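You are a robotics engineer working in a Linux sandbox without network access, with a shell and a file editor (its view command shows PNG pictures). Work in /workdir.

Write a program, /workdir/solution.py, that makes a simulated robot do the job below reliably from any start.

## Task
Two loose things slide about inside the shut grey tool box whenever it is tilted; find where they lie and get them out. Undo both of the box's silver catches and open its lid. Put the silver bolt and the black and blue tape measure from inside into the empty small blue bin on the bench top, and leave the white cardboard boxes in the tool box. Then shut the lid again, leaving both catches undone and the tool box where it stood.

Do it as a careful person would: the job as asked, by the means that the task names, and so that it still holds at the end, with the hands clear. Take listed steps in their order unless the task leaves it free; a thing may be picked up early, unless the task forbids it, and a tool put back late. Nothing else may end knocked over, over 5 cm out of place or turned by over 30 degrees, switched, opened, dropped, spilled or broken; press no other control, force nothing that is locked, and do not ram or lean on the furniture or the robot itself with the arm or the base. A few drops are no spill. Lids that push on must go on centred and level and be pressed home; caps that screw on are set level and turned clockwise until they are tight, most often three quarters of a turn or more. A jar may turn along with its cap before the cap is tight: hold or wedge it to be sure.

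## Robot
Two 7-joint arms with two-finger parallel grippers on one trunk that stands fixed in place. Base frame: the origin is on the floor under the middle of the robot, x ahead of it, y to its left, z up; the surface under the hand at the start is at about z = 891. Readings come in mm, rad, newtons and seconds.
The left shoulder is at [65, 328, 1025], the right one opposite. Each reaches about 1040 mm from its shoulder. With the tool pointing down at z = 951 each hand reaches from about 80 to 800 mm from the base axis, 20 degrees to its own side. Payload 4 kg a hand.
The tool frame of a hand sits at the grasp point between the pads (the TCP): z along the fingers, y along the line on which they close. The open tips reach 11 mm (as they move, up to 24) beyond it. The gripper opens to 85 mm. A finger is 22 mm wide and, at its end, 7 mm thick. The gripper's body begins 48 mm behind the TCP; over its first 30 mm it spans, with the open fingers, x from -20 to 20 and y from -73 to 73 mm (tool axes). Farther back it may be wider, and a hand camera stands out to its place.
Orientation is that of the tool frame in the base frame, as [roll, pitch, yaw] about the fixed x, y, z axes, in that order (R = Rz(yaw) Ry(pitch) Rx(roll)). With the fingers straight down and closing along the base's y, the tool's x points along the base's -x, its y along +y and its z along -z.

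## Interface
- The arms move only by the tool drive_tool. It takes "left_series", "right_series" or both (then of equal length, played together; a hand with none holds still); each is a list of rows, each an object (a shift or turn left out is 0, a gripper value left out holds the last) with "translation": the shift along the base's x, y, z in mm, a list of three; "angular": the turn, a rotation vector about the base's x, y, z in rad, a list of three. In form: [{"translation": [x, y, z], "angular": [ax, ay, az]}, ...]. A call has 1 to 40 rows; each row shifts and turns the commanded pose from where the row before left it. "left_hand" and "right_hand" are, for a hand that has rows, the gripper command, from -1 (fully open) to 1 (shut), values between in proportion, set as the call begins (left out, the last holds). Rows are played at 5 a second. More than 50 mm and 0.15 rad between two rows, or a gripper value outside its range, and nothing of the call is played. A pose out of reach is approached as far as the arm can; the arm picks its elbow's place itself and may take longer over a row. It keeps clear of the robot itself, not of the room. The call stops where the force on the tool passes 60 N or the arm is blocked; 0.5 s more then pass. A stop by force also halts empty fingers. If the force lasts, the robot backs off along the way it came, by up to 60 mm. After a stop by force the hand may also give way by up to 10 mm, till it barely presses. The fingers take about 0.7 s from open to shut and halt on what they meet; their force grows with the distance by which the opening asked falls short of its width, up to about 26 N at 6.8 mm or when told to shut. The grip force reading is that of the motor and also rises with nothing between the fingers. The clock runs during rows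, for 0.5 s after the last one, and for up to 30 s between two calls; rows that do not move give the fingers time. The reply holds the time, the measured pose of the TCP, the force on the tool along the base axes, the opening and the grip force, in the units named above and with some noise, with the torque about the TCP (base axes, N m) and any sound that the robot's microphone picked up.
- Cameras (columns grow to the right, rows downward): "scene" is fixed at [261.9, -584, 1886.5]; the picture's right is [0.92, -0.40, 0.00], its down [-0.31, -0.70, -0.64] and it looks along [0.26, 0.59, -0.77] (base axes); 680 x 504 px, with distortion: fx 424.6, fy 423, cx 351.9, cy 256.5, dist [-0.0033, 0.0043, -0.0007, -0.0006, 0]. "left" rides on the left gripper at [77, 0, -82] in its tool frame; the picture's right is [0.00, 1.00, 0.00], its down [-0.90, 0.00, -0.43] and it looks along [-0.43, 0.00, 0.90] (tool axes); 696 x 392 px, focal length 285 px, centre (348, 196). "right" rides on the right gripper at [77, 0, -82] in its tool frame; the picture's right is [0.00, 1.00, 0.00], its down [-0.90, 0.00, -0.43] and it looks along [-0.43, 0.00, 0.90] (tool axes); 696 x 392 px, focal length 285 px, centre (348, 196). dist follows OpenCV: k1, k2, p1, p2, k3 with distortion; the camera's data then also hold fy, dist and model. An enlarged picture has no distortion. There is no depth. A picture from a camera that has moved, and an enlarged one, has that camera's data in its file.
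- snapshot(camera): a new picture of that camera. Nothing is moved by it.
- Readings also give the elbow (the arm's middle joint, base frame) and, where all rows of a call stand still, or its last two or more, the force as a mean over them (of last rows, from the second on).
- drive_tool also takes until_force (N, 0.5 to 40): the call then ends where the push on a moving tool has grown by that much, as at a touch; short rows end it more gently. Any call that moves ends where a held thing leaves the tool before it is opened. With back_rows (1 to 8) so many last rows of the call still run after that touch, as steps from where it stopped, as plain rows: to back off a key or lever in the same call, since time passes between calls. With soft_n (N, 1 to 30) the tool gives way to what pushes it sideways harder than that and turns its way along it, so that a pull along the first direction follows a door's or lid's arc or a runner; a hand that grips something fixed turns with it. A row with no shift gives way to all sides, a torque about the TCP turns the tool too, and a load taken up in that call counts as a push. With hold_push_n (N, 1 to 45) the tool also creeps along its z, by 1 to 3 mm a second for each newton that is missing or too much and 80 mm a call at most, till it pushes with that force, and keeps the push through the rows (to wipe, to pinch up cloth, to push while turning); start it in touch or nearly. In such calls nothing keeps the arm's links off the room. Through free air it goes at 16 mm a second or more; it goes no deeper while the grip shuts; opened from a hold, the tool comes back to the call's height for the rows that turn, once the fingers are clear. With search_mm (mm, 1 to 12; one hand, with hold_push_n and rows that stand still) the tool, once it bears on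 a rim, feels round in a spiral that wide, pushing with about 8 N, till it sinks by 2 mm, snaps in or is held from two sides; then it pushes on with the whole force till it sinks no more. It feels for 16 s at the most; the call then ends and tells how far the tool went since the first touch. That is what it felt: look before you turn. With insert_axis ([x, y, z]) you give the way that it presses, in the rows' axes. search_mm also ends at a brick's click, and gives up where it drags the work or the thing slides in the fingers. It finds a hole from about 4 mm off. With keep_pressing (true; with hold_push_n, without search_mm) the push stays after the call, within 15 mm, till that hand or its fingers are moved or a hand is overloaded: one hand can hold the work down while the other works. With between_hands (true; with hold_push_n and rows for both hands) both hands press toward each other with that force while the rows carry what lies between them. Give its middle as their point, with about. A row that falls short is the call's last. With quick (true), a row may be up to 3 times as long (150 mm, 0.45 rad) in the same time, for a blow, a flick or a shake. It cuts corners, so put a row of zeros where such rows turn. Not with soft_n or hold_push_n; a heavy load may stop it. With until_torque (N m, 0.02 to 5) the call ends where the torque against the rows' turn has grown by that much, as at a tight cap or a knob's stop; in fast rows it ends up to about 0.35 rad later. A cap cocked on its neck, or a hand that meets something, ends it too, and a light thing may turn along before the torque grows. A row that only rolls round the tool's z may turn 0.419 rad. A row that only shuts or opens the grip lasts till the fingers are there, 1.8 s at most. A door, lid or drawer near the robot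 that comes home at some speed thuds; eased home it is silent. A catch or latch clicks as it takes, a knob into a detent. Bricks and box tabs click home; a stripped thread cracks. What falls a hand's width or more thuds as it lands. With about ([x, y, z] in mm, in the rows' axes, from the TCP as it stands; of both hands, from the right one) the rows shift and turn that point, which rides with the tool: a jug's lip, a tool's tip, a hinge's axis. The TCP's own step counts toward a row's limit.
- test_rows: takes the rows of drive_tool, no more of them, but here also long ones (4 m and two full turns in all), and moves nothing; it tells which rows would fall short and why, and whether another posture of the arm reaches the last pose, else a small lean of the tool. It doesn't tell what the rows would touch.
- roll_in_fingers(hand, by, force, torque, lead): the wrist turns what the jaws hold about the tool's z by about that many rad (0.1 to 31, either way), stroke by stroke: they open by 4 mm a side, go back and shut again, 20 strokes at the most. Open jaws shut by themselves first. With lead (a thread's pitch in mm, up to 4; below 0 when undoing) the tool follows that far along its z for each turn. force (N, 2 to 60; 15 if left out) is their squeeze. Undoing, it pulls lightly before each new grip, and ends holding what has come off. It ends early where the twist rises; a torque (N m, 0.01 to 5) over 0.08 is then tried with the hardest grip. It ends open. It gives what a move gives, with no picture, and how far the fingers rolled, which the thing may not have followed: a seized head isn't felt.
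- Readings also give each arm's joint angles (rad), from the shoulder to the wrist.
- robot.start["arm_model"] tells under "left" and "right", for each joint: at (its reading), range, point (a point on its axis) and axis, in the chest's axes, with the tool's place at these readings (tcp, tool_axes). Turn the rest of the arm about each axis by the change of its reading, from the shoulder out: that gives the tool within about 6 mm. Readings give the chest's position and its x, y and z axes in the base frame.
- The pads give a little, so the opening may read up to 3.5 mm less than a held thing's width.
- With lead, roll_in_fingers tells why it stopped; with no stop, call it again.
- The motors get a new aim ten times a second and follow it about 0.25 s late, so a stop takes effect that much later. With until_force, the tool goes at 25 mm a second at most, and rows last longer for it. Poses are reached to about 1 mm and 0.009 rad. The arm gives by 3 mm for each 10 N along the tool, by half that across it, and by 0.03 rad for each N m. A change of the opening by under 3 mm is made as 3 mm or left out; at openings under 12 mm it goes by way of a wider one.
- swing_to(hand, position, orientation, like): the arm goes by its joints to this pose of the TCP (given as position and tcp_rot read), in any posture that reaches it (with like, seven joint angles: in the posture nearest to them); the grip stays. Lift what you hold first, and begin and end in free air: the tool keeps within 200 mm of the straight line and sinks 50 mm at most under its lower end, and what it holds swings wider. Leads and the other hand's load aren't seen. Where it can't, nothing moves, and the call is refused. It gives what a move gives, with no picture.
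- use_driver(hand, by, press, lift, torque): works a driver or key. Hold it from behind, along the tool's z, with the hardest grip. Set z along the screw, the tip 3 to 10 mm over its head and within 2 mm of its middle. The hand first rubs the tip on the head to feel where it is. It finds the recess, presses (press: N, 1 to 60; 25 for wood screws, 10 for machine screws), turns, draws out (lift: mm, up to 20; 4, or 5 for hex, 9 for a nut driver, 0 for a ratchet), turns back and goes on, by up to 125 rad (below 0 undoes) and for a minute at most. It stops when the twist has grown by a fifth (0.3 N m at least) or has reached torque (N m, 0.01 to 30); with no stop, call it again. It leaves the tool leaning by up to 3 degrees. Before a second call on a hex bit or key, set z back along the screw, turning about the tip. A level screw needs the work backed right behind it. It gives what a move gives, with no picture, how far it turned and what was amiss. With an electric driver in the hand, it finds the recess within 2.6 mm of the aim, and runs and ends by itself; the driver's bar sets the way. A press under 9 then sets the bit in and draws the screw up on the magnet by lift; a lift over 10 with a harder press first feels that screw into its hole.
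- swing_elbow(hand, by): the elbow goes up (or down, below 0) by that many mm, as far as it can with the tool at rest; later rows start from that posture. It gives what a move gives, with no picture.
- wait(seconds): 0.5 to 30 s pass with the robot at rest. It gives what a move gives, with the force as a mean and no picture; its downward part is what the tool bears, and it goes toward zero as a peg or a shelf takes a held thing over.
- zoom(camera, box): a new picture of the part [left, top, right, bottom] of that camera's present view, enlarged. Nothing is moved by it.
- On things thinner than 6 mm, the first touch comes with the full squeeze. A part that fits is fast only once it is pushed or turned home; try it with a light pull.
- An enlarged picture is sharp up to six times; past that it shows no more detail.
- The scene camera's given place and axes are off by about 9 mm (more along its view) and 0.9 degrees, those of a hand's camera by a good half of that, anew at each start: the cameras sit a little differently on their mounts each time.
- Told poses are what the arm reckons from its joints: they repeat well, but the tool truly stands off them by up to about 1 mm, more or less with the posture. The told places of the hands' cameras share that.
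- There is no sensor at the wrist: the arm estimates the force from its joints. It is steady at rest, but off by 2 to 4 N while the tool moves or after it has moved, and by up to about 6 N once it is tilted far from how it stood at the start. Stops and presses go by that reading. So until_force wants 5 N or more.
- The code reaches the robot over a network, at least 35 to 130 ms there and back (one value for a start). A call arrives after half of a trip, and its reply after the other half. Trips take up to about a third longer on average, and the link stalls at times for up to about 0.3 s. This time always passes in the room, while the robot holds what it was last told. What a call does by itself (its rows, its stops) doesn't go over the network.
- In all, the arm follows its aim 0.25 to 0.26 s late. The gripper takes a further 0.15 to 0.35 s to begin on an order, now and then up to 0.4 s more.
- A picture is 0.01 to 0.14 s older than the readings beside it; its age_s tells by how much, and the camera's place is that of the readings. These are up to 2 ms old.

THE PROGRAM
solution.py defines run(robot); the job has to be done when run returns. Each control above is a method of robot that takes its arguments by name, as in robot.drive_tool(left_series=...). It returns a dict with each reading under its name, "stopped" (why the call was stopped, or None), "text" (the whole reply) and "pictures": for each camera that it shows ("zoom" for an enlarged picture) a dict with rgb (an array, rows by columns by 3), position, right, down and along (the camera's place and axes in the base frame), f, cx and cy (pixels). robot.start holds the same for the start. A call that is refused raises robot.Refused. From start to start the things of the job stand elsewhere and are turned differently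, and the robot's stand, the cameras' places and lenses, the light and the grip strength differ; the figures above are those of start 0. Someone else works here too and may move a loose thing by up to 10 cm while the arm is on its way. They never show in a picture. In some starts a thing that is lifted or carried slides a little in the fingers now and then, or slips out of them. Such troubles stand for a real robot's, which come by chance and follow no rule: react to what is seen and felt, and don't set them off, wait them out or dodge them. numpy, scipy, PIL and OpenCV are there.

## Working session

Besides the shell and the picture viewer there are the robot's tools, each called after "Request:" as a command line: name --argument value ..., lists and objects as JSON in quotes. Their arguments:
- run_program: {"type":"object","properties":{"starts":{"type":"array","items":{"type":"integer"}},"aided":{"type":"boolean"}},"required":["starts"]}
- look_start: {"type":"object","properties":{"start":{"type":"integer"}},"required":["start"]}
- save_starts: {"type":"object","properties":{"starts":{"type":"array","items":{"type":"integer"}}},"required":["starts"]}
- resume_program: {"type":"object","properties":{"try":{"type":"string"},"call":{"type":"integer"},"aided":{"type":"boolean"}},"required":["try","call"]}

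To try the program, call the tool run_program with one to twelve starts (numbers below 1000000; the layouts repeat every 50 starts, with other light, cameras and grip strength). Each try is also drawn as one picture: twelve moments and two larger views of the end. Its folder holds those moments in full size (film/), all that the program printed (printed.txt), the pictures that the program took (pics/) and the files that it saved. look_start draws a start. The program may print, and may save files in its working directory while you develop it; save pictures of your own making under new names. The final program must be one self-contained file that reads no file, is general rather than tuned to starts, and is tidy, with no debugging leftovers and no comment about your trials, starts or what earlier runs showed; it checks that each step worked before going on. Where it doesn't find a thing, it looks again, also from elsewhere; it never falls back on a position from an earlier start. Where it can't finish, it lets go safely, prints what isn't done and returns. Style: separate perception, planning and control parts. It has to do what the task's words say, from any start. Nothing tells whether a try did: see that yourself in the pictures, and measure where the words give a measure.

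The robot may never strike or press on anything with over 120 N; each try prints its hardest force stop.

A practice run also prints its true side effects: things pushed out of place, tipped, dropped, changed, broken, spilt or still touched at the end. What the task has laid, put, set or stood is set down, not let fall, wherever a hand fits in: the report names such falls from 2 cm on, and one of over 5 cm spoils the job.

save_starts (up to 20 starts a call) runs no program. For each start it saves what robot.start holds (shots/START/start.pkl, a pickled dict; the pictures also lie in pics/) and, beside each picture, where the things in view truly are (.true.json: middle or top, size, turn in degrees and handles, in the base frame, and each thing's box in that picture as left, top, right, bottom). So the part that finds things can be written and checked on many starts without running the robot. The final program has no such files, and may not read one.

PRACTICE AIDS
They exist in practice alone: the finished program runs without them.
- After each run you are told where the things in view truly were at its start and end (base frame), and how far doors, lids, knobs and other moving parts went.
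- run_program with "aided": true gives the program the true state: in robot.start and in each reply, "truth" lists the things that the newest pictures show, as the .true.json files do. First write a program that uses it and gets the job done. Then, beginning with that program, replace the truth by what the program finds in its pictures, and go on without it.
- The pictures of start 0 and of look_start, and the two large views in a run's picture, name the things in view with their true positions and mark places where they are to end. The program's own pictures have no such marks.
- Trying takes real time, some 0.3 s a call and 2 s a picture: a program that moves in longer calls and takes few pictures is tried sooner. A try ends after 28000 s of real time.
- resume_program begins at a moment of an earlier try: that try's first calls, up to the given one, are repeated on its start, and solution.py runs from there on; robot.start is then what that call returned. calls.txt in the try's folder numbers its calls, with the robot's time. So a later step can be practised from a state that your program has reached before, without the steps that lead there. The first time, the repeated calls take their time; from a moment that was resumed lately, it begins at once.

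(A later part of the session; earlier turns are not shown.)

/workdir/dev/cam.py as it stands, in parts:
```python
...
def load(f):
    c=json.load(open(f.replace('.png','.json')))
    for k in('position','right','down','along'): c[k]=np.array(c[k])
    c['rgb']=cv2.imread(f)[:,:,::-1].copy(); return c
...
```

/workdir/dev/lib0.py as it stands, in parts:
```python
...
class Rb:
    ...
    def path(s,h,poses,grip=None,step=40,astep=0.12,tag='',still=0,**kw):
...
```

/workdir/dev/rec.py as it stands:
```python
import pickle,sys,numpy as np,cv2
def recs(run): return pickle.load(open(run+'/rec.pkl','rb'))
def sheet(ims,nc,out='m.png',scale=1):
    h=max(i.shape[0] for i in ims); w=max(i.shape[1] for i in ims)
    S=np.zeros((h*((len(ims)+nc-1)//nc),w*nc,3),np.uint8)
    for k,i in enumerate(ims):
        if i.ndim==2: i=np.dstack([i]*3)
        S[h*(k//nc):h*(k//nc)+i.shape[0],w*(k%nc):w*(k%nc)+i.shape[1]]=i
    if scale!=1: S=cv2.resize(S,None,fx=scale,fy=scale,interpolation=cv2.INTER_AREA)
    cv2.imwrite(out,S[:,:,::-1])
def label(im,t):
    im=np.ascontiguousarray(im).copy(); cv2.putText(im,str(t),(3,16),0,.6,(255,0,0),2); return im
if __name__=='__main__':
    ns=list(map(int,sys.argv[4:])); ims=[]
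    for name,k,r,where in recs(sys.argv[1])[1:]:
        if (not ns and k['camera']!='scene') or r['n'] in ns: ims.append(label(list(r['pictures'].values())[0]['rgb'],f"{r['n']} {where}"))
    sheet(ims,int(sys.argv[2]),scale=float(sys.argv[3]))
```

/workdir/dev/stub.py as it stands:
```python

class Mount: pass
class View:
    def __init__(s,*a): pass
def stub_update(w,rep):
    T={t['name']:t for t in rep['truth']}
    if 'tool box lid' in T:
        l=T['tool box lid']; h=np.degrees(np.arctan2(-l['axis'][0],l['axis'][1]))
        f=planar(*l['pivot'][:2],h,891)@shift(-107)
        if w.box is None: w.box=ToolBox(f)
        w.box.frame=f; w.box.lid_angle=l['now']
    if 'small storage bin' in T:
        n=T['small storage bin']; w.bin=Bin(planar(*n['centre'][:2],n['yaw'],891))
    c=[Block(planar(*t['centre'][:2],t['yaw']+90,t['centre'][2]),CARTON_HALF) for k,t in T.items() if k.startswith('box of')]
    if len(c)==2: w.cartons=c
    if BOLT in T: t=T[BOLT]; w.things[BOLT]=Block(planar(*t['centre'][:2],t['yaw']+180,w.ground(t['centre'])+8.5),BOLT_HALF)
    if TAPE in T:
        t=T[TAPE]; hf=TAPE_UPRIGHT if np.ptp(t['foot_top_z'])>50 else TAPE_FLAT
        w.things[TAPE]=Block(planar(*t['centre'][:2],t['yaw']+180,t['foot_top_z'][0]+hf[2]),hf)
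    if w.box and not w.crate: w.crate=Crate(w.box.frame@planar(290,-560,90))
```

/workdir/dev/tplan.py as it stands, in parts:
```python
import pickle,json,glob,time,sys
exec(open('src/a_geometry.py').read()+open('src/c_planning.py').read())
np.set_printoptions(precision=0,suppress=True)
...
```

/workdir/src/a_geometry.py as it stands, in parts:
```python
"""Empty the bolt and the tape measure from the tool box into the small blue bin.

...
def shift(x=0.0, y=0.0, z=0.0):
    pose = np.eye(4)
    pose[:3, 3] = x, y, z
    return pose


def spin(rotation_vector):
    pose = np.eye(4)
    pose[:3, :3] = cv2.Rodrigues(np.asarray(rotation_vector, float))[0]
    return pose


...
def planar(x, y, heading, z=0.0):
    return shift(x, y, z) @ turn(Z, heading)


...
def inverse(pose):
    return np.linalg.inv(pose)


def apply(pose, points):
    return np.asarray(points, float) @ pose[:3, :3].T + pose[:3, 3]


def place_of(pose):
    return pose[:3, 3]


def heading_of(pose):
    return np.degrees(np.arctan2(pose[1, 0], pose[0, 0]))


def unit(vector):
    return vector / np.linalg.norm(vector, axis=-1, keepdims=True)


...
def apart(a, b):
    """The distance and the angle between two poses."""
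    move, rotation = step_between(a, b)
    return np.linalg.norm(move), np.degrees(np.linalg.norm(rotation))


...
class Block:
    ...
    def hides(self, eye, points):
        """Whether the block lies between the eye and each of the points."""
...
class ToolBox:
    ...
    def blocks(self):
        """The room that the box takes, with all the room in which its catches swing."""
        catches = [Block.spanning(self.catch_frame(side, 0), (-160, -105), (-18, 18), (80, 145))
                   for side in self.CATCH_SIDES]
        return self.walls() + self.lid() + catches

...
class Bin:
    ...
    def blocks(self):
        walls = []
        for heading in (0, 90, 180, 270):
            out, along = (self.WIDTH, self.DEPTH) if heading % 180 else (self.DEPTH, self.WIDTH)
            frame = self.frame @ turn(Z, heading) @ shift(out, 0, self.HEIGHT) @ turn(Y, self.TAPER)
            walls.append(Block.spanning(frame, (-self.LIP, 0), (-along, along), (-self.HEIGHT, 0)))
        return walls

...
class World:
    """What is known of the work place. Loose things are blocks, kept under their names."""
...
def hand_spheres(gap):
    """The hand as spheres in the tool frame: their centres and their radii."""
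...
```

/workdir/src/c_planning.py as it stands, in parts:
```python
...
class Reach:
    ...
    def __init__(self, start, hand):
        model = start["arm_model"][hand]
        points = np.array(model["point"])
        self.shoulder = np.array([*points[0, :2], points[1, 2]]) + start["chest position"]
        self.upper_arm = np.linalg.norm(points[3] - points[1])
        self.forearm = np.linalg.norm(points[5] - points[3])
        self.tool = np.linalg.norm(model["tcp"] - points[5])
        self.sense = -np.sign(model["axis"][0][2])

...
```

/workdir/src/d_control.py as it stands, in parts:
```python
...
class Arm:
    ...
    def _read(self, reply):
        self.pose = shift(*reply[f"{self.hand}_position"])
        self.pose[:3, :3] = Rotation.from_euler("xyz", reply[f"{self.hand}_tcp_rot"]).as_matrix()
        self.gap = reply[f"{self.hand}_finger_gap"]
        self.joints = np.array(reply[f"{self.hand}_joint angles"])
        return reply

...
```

View /workdir/m.png

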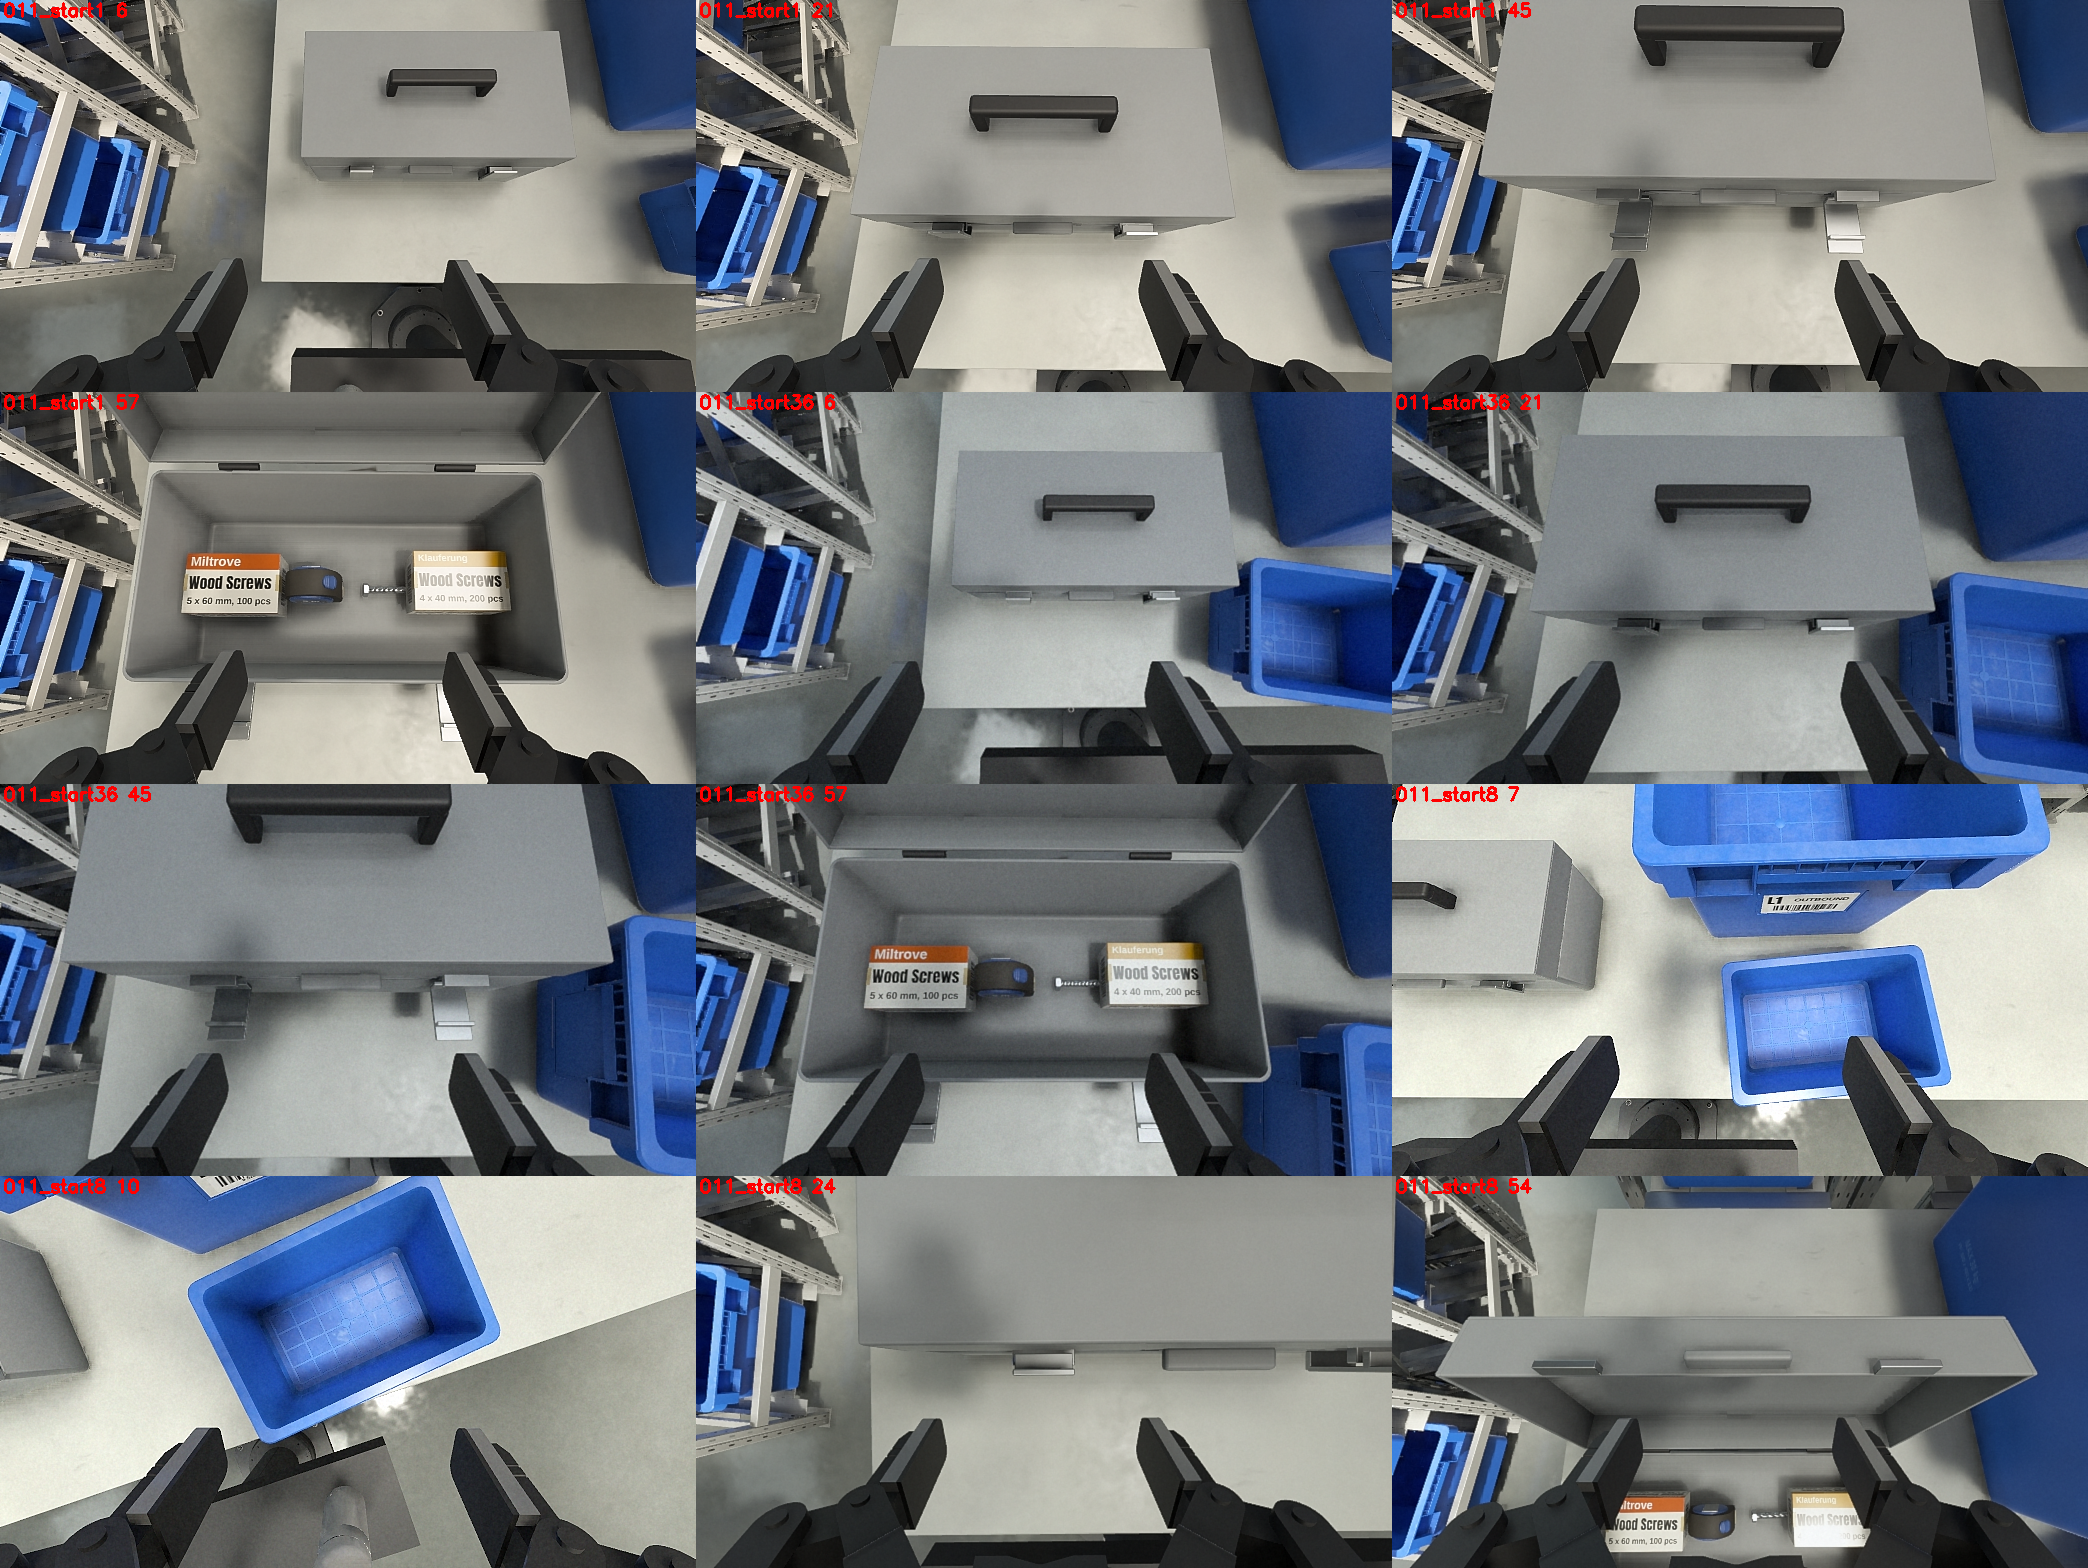

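```bash
cd /workdir && cat > src/b1.py <<'E'


# ======================================================================================
# Perception
# ======================================================================================

class Mount:
    """How far a camera sits off its told place: a shift and a rotation vector (rad)."""

    SPREAD = (5.0, 5.0, 5.0, 0.008, 0.008, 0.008)

    def __init__(self):
        self.error = np.zeros(6)

    def correction(self):
        return shift(*self.error[:3]) @ spin(self.error[3:])


class View:
    """A picture with its camera, and the spheres (in the base frame) of the hand before it."""

    def __init__(self, picture, mount, hand=None):
        self.lens = np.array([[picture["f"], 0, picture["cx"] - 0.5],
                              [0, picture.get("fy", picture["f"]), picture["cy"] - 0.5], [0, 0, 1]])
        rgb = np.asarray(picture["rgb"], np.float32)
        if "dist" in picture:
            rgb = cv2.undistort(rgb, self.lens, np.asarray(picture["dist"], float))
        self.rgb = cv2.GaussianBlur(rgb, (0, 0), 0.7)
        self.tones = np.log(self.rgb + 25)
        self.told = shift(*picture["position"])
        self.told[:3, :3] = np.transpose([picture[axis] for axis in ("right", "down", "along")])
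        self.mount, self.hand = mount, hand

    def pose(self):
        return self.told @ self.mount.correction()

    def project(self, points):
        rays = apply(inverse(self.pose()), points) @ self.lens.T
        return np.clip(rays[..., :2] / np.maximum(rays[..., 2:], 1e-3), -9000, 9000)

    def clear(self, blocks=()):
        """A mask of the pixels that show neither the hand nor one of the blocks."""
        mask = np.pad(np.ones(np.subtract(self.rgb.shape[:2], 6), np.float32), 3)
        if self.hand:
            centres, radii = self.hand
            ahead = apply(inverse(self.pose()), centres)[:, 2] > radii + 12
            ball = unit(np.array([d for d in itertools.product((-1, 0, 1), repeat=3) if any(d)]))
            shapes = list(centres[ahead, None] + ball * (radii[ahead, None, None] + 3))
        else:
            shapes = []
        for shape in shapes + [block.corners(4.0) for block in blocks]:
            if apply(inverse(self.pose()), shape)[:, 2].min() > 5:
                cv2.fillConvexPoly(mask, cv2.convexHull(self.project(shape).astype(np.int32)), 0)
        return mask


def sample(image, pixels):
    """The values of an image at an array of pixels; zero outside of it."""
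    flat = pixels.reshape(len(pixels), -1, 2).astype(np.float32)
    values = cv2.remap(image, flat, None, cv2.INTER_LINEAR)
    return values.reshape(pixels.shape[:-1] + image.shape[2:])


def strokes(a, b, spare=0.0):
    """A straight edge as short strokes (pairs of points), sparing some length at both ends."""
    a, b = np.array([a, b], float)
    a, b = a + spare * unit(b - a), b - spare * unit(b - a)
    points = np.linspace(a, b, int(np.linalg.norm(b - a) / 16) + 2)
    return np.stack([points[:-1], points[1:]], axis=1)


def outline(xs, ys, z, spare=0.0):
    corners = [(xs[i], ys[j], z) for i, j in ((0, 0), (0, 1), (1, 1), (1, 0), (0, 0))]
    return np.concatenate([strokes(a, b, spare) for a, b in zip(corners, corners[1:])])


@dataclass
class EdgeMatch:
    """For each stroke of a model: the edge that a picture shows beside it."""
    seen: np.ndarray
    normals: np.ndarray
    pixels: np.ndarray
    offsets: np.ndarray
    weights: np.ndarray

    @classmethod
    def find(cls, view, clear, edges, reach):
        ends = view.project(edges)
        normals = unit((ends[:, 1] - ends[:, 0]) @ [[0, 1], [-1, 0]] + 1e-9)
        across = np.arange(-reach - 2, reach + 2.1, 0.5)
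        along = np.linspace(ends[:, 0], ends[:, 1], 9, axis=1)
        pixels = along[:, None] + across[:, None, None] * normals[:, None, None]
        seen = sample(clear, pixels).min(axis=(1, 2)) > 0.99
        profiles = sample(view.tones, pixels).mean(axis=2)
        slopes = np.sqrt(((profiles[:, 4:] - profiles[:, :-4]) ** 2).mean(axis=2))
        before, here, after = slopes[:, :-2], slopes[:, 1:-1], slopes[:, 2:]
        bend = np.minimum(before - 2 * here + after, -1e-9)
        offsets = across[3:-3] + np.clip(0.25 * (before - after) / bend, -0.25, 0.25)
        weights = here ** 2 / (here ** 2 + 0.04 ** 2) * (here >= np.maximum(before, after))
        merit = weights * here ** 0.25 * np.exp(-0.5 * (offsets / reach) ** 2)
        best = np.arange(len(ends)), merit.argmax(axis=1)
        return cls(seen, normals, ends.mean(axis=1) + offsets[best][:, None] * normals,
                   offsets[best], weights[best] * seen)

    def misfit(self, view, edges):
        gaps = ((view.project(edges).mean(axis=1) - self.pixels) * self.normals).sum(axis=1)
        return gaps * self.weights


def fit_edges(views, edges_for, spread, reaches):
    """The parameters, each about as near to zero as its spread says, for which the edges of a
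    model lie on those in the pictures. The reaches (pixels) narrow the search round by round."""
    values = np.zeros(len(spread))
    for reach in reaches:
        edges = edges_for(values)
        matches = [EdgeMatch.find(view, view.clear(), edges, reach) for view in views]

        def misfit(trial):
            moved = edges_for(trial)
            gaps = np.concatenate([m.misfit(view, moved) for view, m in zip(views, matches)])
            return np.r_[gaps / (1 + (6 * gaps / reach) ** 2) ** 0.4, 2 * trial / spread]

        values = optimize.least_squares(misfit, values, x_scale=spread, max_nfev=15).x
    return values


def support(views, edges, blocks=()):
    """The share of the edges in sight that the pictures bear out."""
    found = seen = 0
    for view in views:
        match = EdgeMatch.find(view, view.clear(), edges, 4)
        shown = match.seen.copy()
        for block in blocks:
            shown &= ~block.hides(place_of(view.pose()), edges.mean(axis=1))
        found += (match.weights * shown * (np.abs(match.offsets) < 1.6)).sum()
        seen += shown.sum()
    return found / max(seen, len(edges) / 5)
E
cat > dev/pl.py <<'E'
import sys,pickle,glob,time; sys.path.insert(0,'dev')
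from rec import *
import os
for f in ['a_geometry']+[os.path.basename(x)[:-3] for x in sorted(glob.glob('src/b*.py'))]+['c_planning']: exec(compile(open(f'src/{f}.py').read(),f'src/{f}.py','exec'))
_s=open('dev/stub.py').read(); exec(_s[_s.index('def stub_update'):])
np.set_printoptions(precision=2,suppress=True,linewidth=200)
def toolpose(r,h):
    p=shift(*r[h+'_position']); p[:3,:3]=Rotation.from_euler('xyz',r[h+'_tcp_rot']).as_matrix(); return p
def views_of(run,mounts=None):
    import copy
    mounts=mounts or {c:Mount() for c in('left','right','scene')}; out=[]; w=World()
    for name,k,r,where in recs(run):
        if 'truth' in r: stub_update(w,r)
        if name=='start': continue
        c=k['camera']; hand=None
        if c!='scene':
            s=hand_spheres(r[c+'_finger_gap']); hand=(apply(toolpose(r,c),s[0]),s[1])
        v=View(r['pictures'][c],mounts[c],hand); v.n=r['n']; v.cam=c; v.where=where; v.w=copy.deepcopy(w); v.r=r; out.append(v)
    return out,mounts
def draw(v,edges,im=None,col=(255,0,0),k=1):
    im=cv2.resize(v.rgb,None,fx=k,fy=k).astype(np.uint8) if im is None else im
    for a,b in (v.project(edges)+.5)*k-.5: cv2.line(im,tuple((a*16).astype(int)),tuple(((a+b)*8).astype(int)),col,1,cv2.LINE_AA,4)
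    return im
def err(a,b):
    d=inverse(b)@a; return np.array([d[0,3],d[1,3],(heading_of(d)+90)%180-90])
RUNS=sorted(glob.glob('runs/011*'))+['runs/010_start0','runs/010_start20']
E
cat > /tmp/t1.py <<'E'
exec(open('dev/pl.py').read())
print({pickle.load(open(f,'rb'))['pictures']['scene'].get('model') for f in glob.glob('shots/*/start.pkl')})
M={}
for run in RUNS:
    V,m=views_of(run); L=[v for v in V if v.cam=='left' and v.where.startswith('survey')]
    f0=L[-1].w.box.frame; E=outline((-105,105),(-200,200),169,3)
    def ef(p):
        m['left'].error=p[3:]; return apply(f0@planar(*p[:3]),E)
    t=time.time(); p=fit_edges(L,ef,np.r_[20,20,5,Mount.SPREAD],(20,10,5,3)); e=ef(p)
    print(run[9:].ljust(8),p[:3],p[3:6],np.degrees(p[6:]),np.array([support([v],e) for v in L]),np.array([np.median(np.abs(EdgeMatch.find(v,v.clear(),e,3).offsets)) for v in L]),round(time.time()-t,1))
    M[run]={'left':p[3:]}
    if run.endswith('t36'): sheet([draw(v,e,(v.rgb*(.5+.5*v.clear()[...,None])+60*(1-v.clear()[...,None])).astype(np.uint8)) for v in L]+[(v.rgb+60*(1-v.clear()[...,None])).clip(0,255).astype(np.uint8) for v in V if v.n in(69,74,81)],3)
pickle.dump(M,open('/tmp/M.pkl','wb'))
E
python3 /tmp/t1.py
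```

```text
{'radial'}
start1   [ 1.98  1.49 -0.31] [-0.74 -2.38 -1.24] [ 0.05 -0.24 -0.01] [0.9  0.89 0.83] [0.19 0.65 0.16] 0.3
start16  [3.92 2.89 0.13] [-3.08 -0.21  2.49] [ 0.48 -0.16 -0.27] [0.8  0.85 0.73] [0.24 0.44 0.29] 0.3
start2   [ 1.44  1.54 -0.3 ] [-1.36 -2.74 -6.3 ] [ 0.56  0.01 -0.28] [0.86 0.75 0.79] [0.42 0.57 0.29] 0.3
start27  [ 3.97  1.11 -0.2 ] [-0.47 -4.26  5.5 ] [ 0.38 -0.11  0.23] [0.9  0.89 0.74] [1.07 0.6  0.28] 0.3
start29  [ 3.25  1.41 -0.11] [-2.12  1.56  0.15] [ 0.27 -0.15 -0.37] [0.8  0.77 0.68] [0.27 0.34 0.18] 0.3
start36  [ 2.95  4.25 -0.03] [ 2.06 -3.47 10.27] [ 0.34  0.19 -0.13] [0.84 0.87 0.73] [0.16 0.56 0.29] 0.3
start37  [ 2.39  0.62 -0.01] [0.34 0.45 3.35] [-0.23  0.21  0.1 ] [0.92 0.74 0.67] [0.25 0.46 0.25] 0.3
start5   [3.27 0.45 0.38] [-3.53  2.14 -5.14] [-0.13 -0.3   0.12] [0.8  0.66 0.86] [0.49 1.53 0.23] 0.3
start6   [4.67 1.81 0.  ] [-0.08 -1.28 12.06] [ 0.09  0.11 -0.32] [0.79 0.84 0.73] [0.16 0.38 0.25] 0.3
start8   [2.73 1.58 0.22] [ 0.04  1.66 -8.98] [ 0.44 -0.13  0.08] [0.92 0.83 0.74] [0.33 0.64 0.26] 0.3
start0   [ 3.49  0.74 -0.2 ] [-0.    2.59 -5.21] [ 0.4   0.09 -0.4 ] [0.86 0.8  0.71] [0.28 0.47 0.26] 0.3
start20  [-0.01  0.67  0.04] [ 0.3   2.13 -9.69] [ 0.14 -0.1  -0.05] [0.81 0.54 0.9 ] [0.37 1.64 0.25] 0.3
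```

View /workdir/m.png

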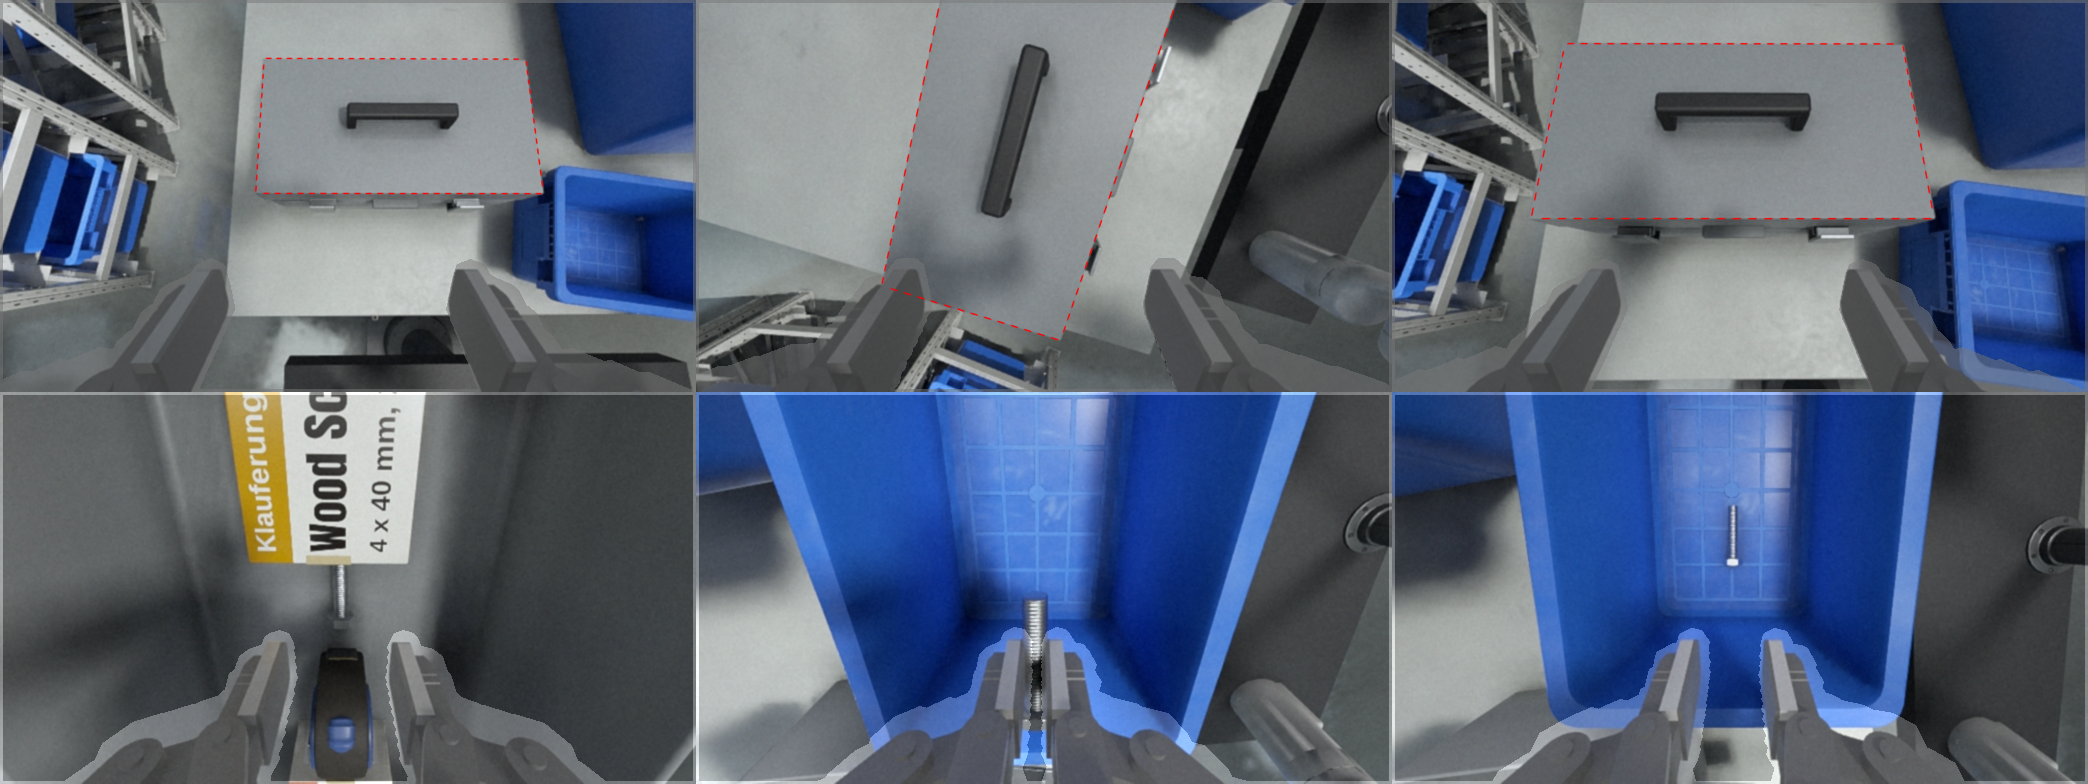

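```bash
cd /workdir && cat > /tmp/t2.py <<'E'
exec(open('dev/pl.py').read())
M=pickle.load(open('/tmp/M.pkl','rb')); R=[]
def model(v,d):
    b=v.w.box; E=[]
    if b.lid_angle<3: E.append(apply(b.frame,outline((-105,105),(-200,200),169,3)*[1+d[1]/105,1+d[2]/200,1]+[d[0],0,d[3]]))
    elif 'look_at' in v.where or v.n==54: E.append(apply(b.frame,outline((-105,105),(-200,200),124,15)*[1+d[5]/105,1+d[6]/200,1]+[d[4],0,d[7]]))
    E.append(apply(v.w.bin.frame,outline((-100,100),(-150,150),150,20)*[1+d[8]/100,1+d[9]/150,1]+[0,0,d[10]]))
    return np.concatenate(E)
for run in RUNS:
    V,m=views_of(run); L=[v for v in V if v.cam=='left']
    p=np.r_[M[run]['left'],np.zeros(11)]; sp=np.r_[Mount.SPREAD,np.full(11,3.)]
    m['left'].error=p[:6]; C=[v.clear() for v in L]
    for reach in (8,5,3):
        m['left'].error=p[:6]
        ms=[EdgeMatch.find(v,c,model(v,p[6:]),reach) for v,c in zip(L,C)]
        def f(q):
            m['left'].error=q[:6]
            return np.concatenate([a.misfit(v,model(v,q[6:])) for a,v in zip(ms,L)]+[q/sp])
        p=optimize.least_squares(f,p,x_scale=sp,loss='cauchy',f_scale=reach/5,max_nfev=8).x
    print(run[9:].ljust(8),p[:3],np.degrees(p[3:6]),p[6:10],p[10:14],p[14:]); R.append(p[6:]); M[run]['left']=p[:6]
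print(np.median(R,0)); pickle.dump(M,open('/tmp/M2.pkl','wb'))
print([t for t in V[20].r['truth'] if t['name'] in('tool box lid','tool box')])
E
python3 /tmp/t2.py
```

```text
start1   [ 1.57 -4.72 -7.59] [-0.41 -0.2  -0.33] [-0.49 -0.94  0.63  6.65] [-0.59 -2.12 -0.31  1.96] [ 2.18  1.28 -1.72]
start16  [-0.52  2.35 -4.9 ] [ 0.55  0.13 -0.1 ] [-0.67 -0.73  1.63  8.15] [-1.23 -2.44 -4.11  5.07] [ 2.97  3.91 -0.21]
start2   [-0.23 -4.13 -9.05] [ 0.26  0.29 -0.54] [-0.66 -1.1   0.51  3.92] [-1.41 -5.81 -8.89  6.18] [ 1.62  1.5  -2.99]
start27  [ 3.35 -3.95 -1.35] [ 0.31 -0.29 -0.02] [-0.44 -1.77 -0.49 10.35] [ 1.74 -3.19 -3.59  4.12] [-0.35 -1.14  3.04]
start29  [ 2.03  3.96 -8.82] [ 0.36 -0.19 -0.49] [-0.47 -0.31  2.98  8.51] [-0.56 -2.9  -3.66  5.51] [0. 0. 0.]
start36  [ 2.3  -4.64  2.28] [ 0.15  0.81 -0.16] [-0.13 -1.2   1.19  9.63] [ 0.49 -3.33 -4.14  5.71] [ 0.17 -4.45  4.18]
start37  [-1.02 -2.55 -0.68] [-0.44  0.48  0.11] [ 2.71 -0.58  1.35  4.84] [ 1.5  -4.64 -6.57  5.07] [0. 0. 0.]
start5   [ -0.91   1.01 -12.88] [-0.47 -0.51  0.48] [ 1.32 -0.34  2.4   4.55] [ 0.08 -4.03  2.52  5.36] [-0.27 -0.04  1.79]
start6   [3.18 0.69 5.12] [ 0.03  0.26 -0.32] [-0.72 -1.    0.61  9.11] [-0.51 -3.27 -4.37  4.71] [0. 0. 0.]
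start8   [  1.03   4.71 -10.51] [0.67 0.13 0.27] [-0.43 -0.86  1.    3.51] [-0.1  -3.41 -4.16 -0.05] [0. 0. 0.]
start0   [  1.17   3.35 -12.55] [ 0.35  0.19 -0.54] [2.02 0.16 3.12 5.18] [-0.31 -3.86  1.49  5.98] [-0.03  0.    3.  ]
start20  [  0.79  -0.96 -14.86] [ 0.01 -0.07 -0.06] [ 0.53 -0.83  0.75  4.58] [ 0.54 -3.02 -2.55  1.87] [-0.23 -0.56  0.12]
[-0.44 -0.84  1.1   5.92 -0.2  -3.3  -3.89  5.07  0.    0.    0.  ]
[{'name': 'tool box lid', 'centre': [760.0, 336.0, 1110.0], 'handles': [[758.0, 333.0, 1226.0]], 'moves': 'turns', 'axis': [-0.71, 0.71, 0.0], 'pivot': [712.0, 288.0, 1015.0], 'now': 105.0, 'shut_open': [0.0, 105.0]}, {'name': 'tool box', 'centre': [639.0, 214.0, 954.0], 'size': [400.0, 215.0, 127.0], 'yaw': -45.0, 'tilt': 0, 'foot_top_z': [891.0, 1018.0]}]
```

```bash
cd /workdir && cat > /tmp/t3.py <<'E'
exec(open('dev/pl.py').read())
R=[];M={}
def model(v,d):
    b=v.w.box; E=[]
    if b.lid_angle<3: E.append(apply(b.frame,outline((-105,105),(-200,200),177,3)*[1+d[1]/105,1+d[2]/200,1]+[d[0],0,d[3]]))
    else: E.append(apply(b.frame,outline((-103,103),(-198,198),127,15)*[1+d[5]/105,1+d[6]/200,1]+[d[4],0,d[7]]))
    return np.concatenate(E)
for run in RUNS:
    V,m=views_of(run); L=[v for v in V if v.cam=='left' and v.w.box.lid_angle<3]
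    p=np.zeros(14); sp=np.r_[Mount.SPREAD,np.full(8,3.)]
    for reach in (20,12,8,5,3,3):
        m['left'].error=p[:6]
        LL=L[:3] if reach>15 else L
        ms=[EdgeMatch.find(v,v.clear(),model(v,p[6:]),reach) for v in LL]
        def f(q):
            m['left'].error=q[:6]
            return np.concatenate([a.misfit(v,model(v,q[6:])) for a,v in zip(ms,LL)]+[q/sp]+([q[6:]*100] if reach>10 else []))
        p=optimize.least_squares(f,p,x_scale=sp,loss='soft_l1' if reach>10 else 'cauchy',f_scale=reach/6,max_nfev=10).x
    print(run[9:].ljust(8),p[:3],np.degrees(p[3:6]),p[6:10],np.array([np.median(np.abs(a.offsets[a.seen])) for a in ms if a.seen.any()]).round(1)); R.append(p[6:]); M[run]={'left':p[:6]}
print(np.median(R,0)); pickle.dump(M,open('/tmp/M2.pkl','wb'))
E
python3 /tmp/t3.py
```

```text
start1   [  1.83  -4.66 -11.18] [-0.42 -0.22 -0.32] [-0.7  -0.61  1.56  1.  ] [0.2 0.4 0.4 0.3 0.1 0.2 0.3 0.3 0.1 1.4 0.6]
start16  [ 0.11  4.25 -0.72] [ 0.61  0.02 -0.18] [-1.47 -0.57  1.25 -3.62] [0.2 0.6 0.2 0.2 1.4 0.4 0.  0.3 0.1 0.5 0.5]
start2   [  0.3   -5.17 -12.81] [ 0.22  0.22 -0.54] [-0.95 -1.34 -0.19  0.6 ] [0.3 0.3 0.3 0.4 0.3 0.5 0.4 0.3 0.5 0.1 0.3]
start27  [ 2.92 -0.61  2.09] [ 0.74 -0.23  0.13] [ 0.03 -1.    0.36 -1.77] [0.6 0.4 0.3 0.4 0.1 0.3 0.2 0.4 0.7 0.1 0.2]
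start29  [ 0.9   4.13 -0.5 ] [ 0.35 -0.04 -0.48] [-1.25 -1.36 -0.55 -3.53] [0.3 0.3 0.2 0.5 3.7 0.3 0.4 0.1 0.7 0.3]
start36  [ 3.03 -3.4   2.95] [ 0.15  0.72 -0.11] [-1.15 -1.1   1.24  0.78] [0.1 0.4 0.2 0.5 1.3 0.4 0.1 0.3 0.2 0.1 0.4]
start37  [-1.28 -1.99 -0.44] [-0.41  0.5   0.13] [ 2.51 -0.41  1.45 -3.61] [0.2 0.5 0.2 1.1 0.1 0.3 0.8 0.2 0.2 1.  0.6]
start5   [ -1.52   0.78 -10.95] [-0.49 -0.44  0.51] [ 0.91 -0.79  0.93 -3.57] [0.2 0.4 0.2 0.4 0.1 0.2 0.3 0.2 0.1 0.1 0.5]
start6   [ 3.21  1.41 10.91] [ 0.04  0.27 -0.38] [-0.57 -1.13  0.15 -4.01] [0.2 0.5 0.3 0.3 0.9 0.3 0.1 0.7 0.4]
start8   [  1.71   6.84 -12.73] [0.76 0.1  0.26] [-1.24 -0.05  3.08 -4.49] [0.2 0.4 0.4 0.3 0.3 0.2 0.1 0.2 0.1 0.1 0.1]
start0   [ 1.63  3.55 -8.16] [ 0.32  0.2  -0.59] [ 0.59 -0.8   0.74 -3.71] [0.1 0.4 0.3 0.4 0.1 0.6 2.9 0.3 0.1 0.6 0.3]
start20  [  1.68  -0.4  -15.11] [ 0.03 -0.19 -0.07] [ 0.14 -0.73  0.69 -3.35] [0.4 0.4 0.1 0.3 0.1 0.4 0.4 0.3 0.1]
[-0.63 -0.79  0.83 -3.55  0.    0.    0.    0.  ]
```

```bash
cd /workdir && cat > /tmp/t4.py <<'E'
exec(open('dev/pl.py').read())
V,m=views_of('runs/011_start1'); D={v.n:v for v in V}
def crop(n,x,y,w=174,h=98,k=4):
    im=list(D[n].r['pictures'].values())[0]['rgb'][y:y+h,x:x+w].astype(np.float32); lo,hi=np.percentile(im,(2,98))
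    return label(cv2.resize(((im-lo)/(hi-lo)*255).clip(0,255).astype(np.uint8),None,fx=k,fy=k,interpolation=cv2.INTER_CUBIC),n)
print([(v.n,v.cam) for v in V][:14])
sheet([crop(21,120,170),crop(45,60,140),crop(21,440,10),crop(7,0,10,348,196,2),crop(31,130,0),crop(54,0,120),crop(21,130,240,232,130,3),crop(57,90,220),crop(57,120,30)],3)
E
python3 /tmp/t4.py
```

```text
[(5, 'scene'), (6, 'left'), (7, 'right'), (10, 'right'), (13, 'right'), (18, 'left'), (21, 'left'), (24, 'left'), (31, 'left'), (34, 'left'), (41, 'left'), (45, 'left'), (48, 'left'), (54, 'left')]
```

View /workdir/m.png

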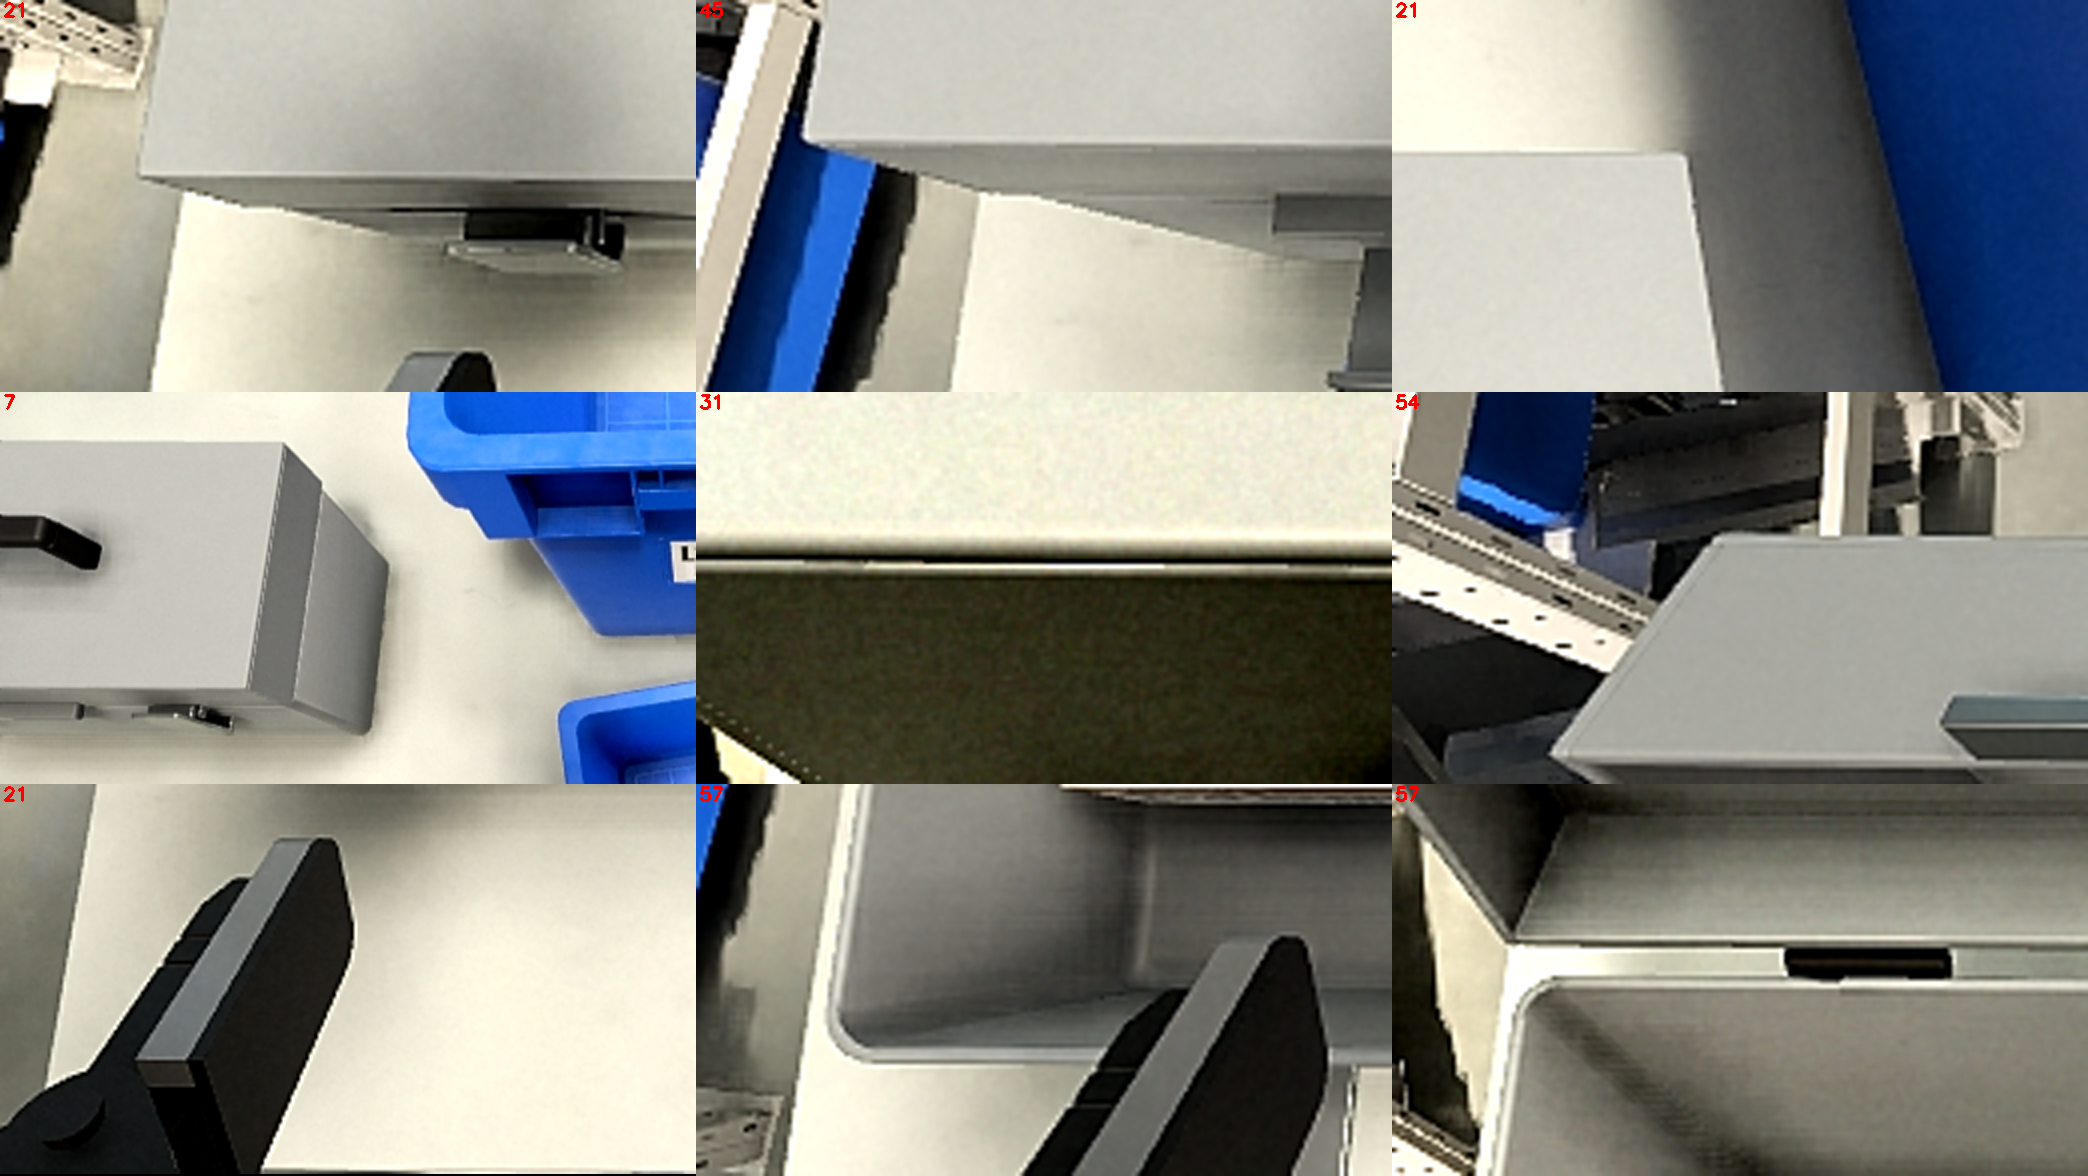

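```bash
cd /workdir && cat > dev/siftcal.py <<'E'
exec(open('dev/pl.py').read())
M={}
sift=cv2.SIFT_create(contrastThreshold=0.02); bf=cv2.BFMatcher()
for run in RUNS:
    V,m=views_of(run); M[run]={}
    for cam in('left','right'):
        L=[v for v in V if v.cam==cam]; F=[]
        if len(L)<6: continue
        for v in L:
            g=cv2.cvtColor(v.r['pictures'][cam]['rgb'],cv2.COLOR_RGB2GRAY)
            k,d=sift.detectAndCompute(g,cv2.erode(v.clear(),np.ones((31,31))).astype(np.uint8)); F.append((np.array([p.pt for p in k])-.25,d))
        P=[]
        for i,j in itertools.combinations(range(len(L)),2):
            if F[i][1] is None or F[j][1] is None or len(F[j][1])<2: continue
            ms=[a for a,b in bf.knnMatch(F[i][1],F[j][1],k=2) if a.distance<.65*b.distance]
            if len(ms)<8 or apart(L[i].told,L[j].told)[0]<40: continue
            ray=lambda v,p: unit(np.c_[p,np.ones(len(p))]@inverse(v.lens).T)
            ms=ms[::len(ms)//40+1]
            P.append((i,j,ray(L[i],F[i][0][[a.queryIdx for a in ms]]),ray(L[j],F[j][0][[a.trainIdx for a in ms]])))
        def f(q):
            m[cam].error=q; T=[v.pose() for v in L]; r=[]
            for i,j,a,b in P:
                t=unit(T[i][:3,3]-T[j][:3,3]); a=a@T[i][:3,:3].T; b=b@T[j][:3,:3].T
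                na,nb=np.cross(t,a),np.cross(t,b)
                r.append(285*(na*b).sum(1)/np.sqrt((na**2).sum(1)+(nb**2).sum(1)))
            return np.concatenate(r+[.2*q/Mount.SPREAD])
        q=np.zeros(6)
        for s in(5,1.5,.4): o=optimize.least_squares(f,q,x_scale=Mount.SPREAD,loss='cauchy',f_scale=s); q=o.x
        print(run[9:].ljust(8),cam.ljust(5),q[:3],np.degrees(q[3:]),len(P),np.median(np.abs(o.fun)).round(2),(.3*np.sqrt(np.diag(inverse(o.jac.T@o.jac))))[:3]); M[run][cam]=q
pickle.dump(M,open('dev/mounts.pkl','wb'))
E
python3 dev/siftcal.py
```

```text
start1   left  [-2.75 -1.77 -6.49] [0.4  0.51 0.06] 100 1.03 [0.13 0.14 0.3 ]
start1   right [-6.   -0.34 -6.92] [ 0.91 -0.37  0.51] 9 7.47 [0.43 0.8  2.15]
start16  left  [-0.44  0.87  1.25] [ 0.41 -0.06 -0.21] 141 1.77 [0.08 0.08 0.2 ]
start16  right [ -1.78 -43.69  -6.27] [-4.81 -0.15  2.11] 11 6.49 [0.3  0.21 0.97]
start2   left  [ 0.5  -4.3  -8.83] [ 0.25  0.1  -0.54] 203 0.86 [0.06 0.07 0.17]
start27  left  [ 2.79 -4.66  8.27] [-0.07 -0.09  0.01] 116 4.53 [0.08 0.12 0.34]
start29  left  [ 1.08  1.85 -0.51] [ 0.02 -0.2  -0.5 ] 134 0.59 [0.08 0.09 0.19]
start29  right [ 13.62  26.5  -93.6 ] [ 1.54 -1.86 -7.42] 16 52.89 [0.33 0.33 1.28]
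start36  left  [ 1.09 -0.77  6.03] [ 0.92  0.84 -0.19] 131 6.48 [0.11 0.14 0.28]
start37  left  [ 5.65 23.1  13.67] [0.01 0.12 0.71] 61 0.87 [0.14 0.16 0.48]
start37  right [-0.51 -2.26 -1.76] [0.3  0.42 0.19] 39 11.53 [0.18 0.18 0.74]
start5   left  [-2.19  0.3  -9.72] [-0.43 -0.34  0.56] 108 0.48 [0.09 0.1  0.23]
start6   left  [-76.15 -29.62  -1.61] [-1.09  1.55 -0.58] 77 5.12 [0.15 0.19 0.59]
start6   right [-2.8   2.29 -0.1 ] [-0.77 -0.12  0.27] 25 18.07 [0.85 0.99 0.5 ]
start8   left  [-5.48 21.77  5.44] [ 0.43 -0.26  0.38] 62 0.9 [0.23 0.19 0.46]
start8   right [ 2.35  2.68 10.28] [ 0.44  0.13 -0.27] 28 45.75 [0.4  0.45 0.62]
start0   left  [ 1.73  3.55 -8.44] [ 0.38  0.28 -0.37] 106 0.77 [0.1  0.09 0.29]
start0   right [  2.17 -22.06  11.14] [0.23 0.06 0.3 ] 10 14.28 [0.23 0.46 0.91]
start20  left  [  1.81  -0.81 -14.82] [ 0.11 -0.15 -0.06] 214 0.58 [0.03 0.05 0.11]
start20  right [ -13.33 -449.15 1026.52] [-31.29   4.17 -22.34] 3 1.82 [0.93 2.2  4.69]
```

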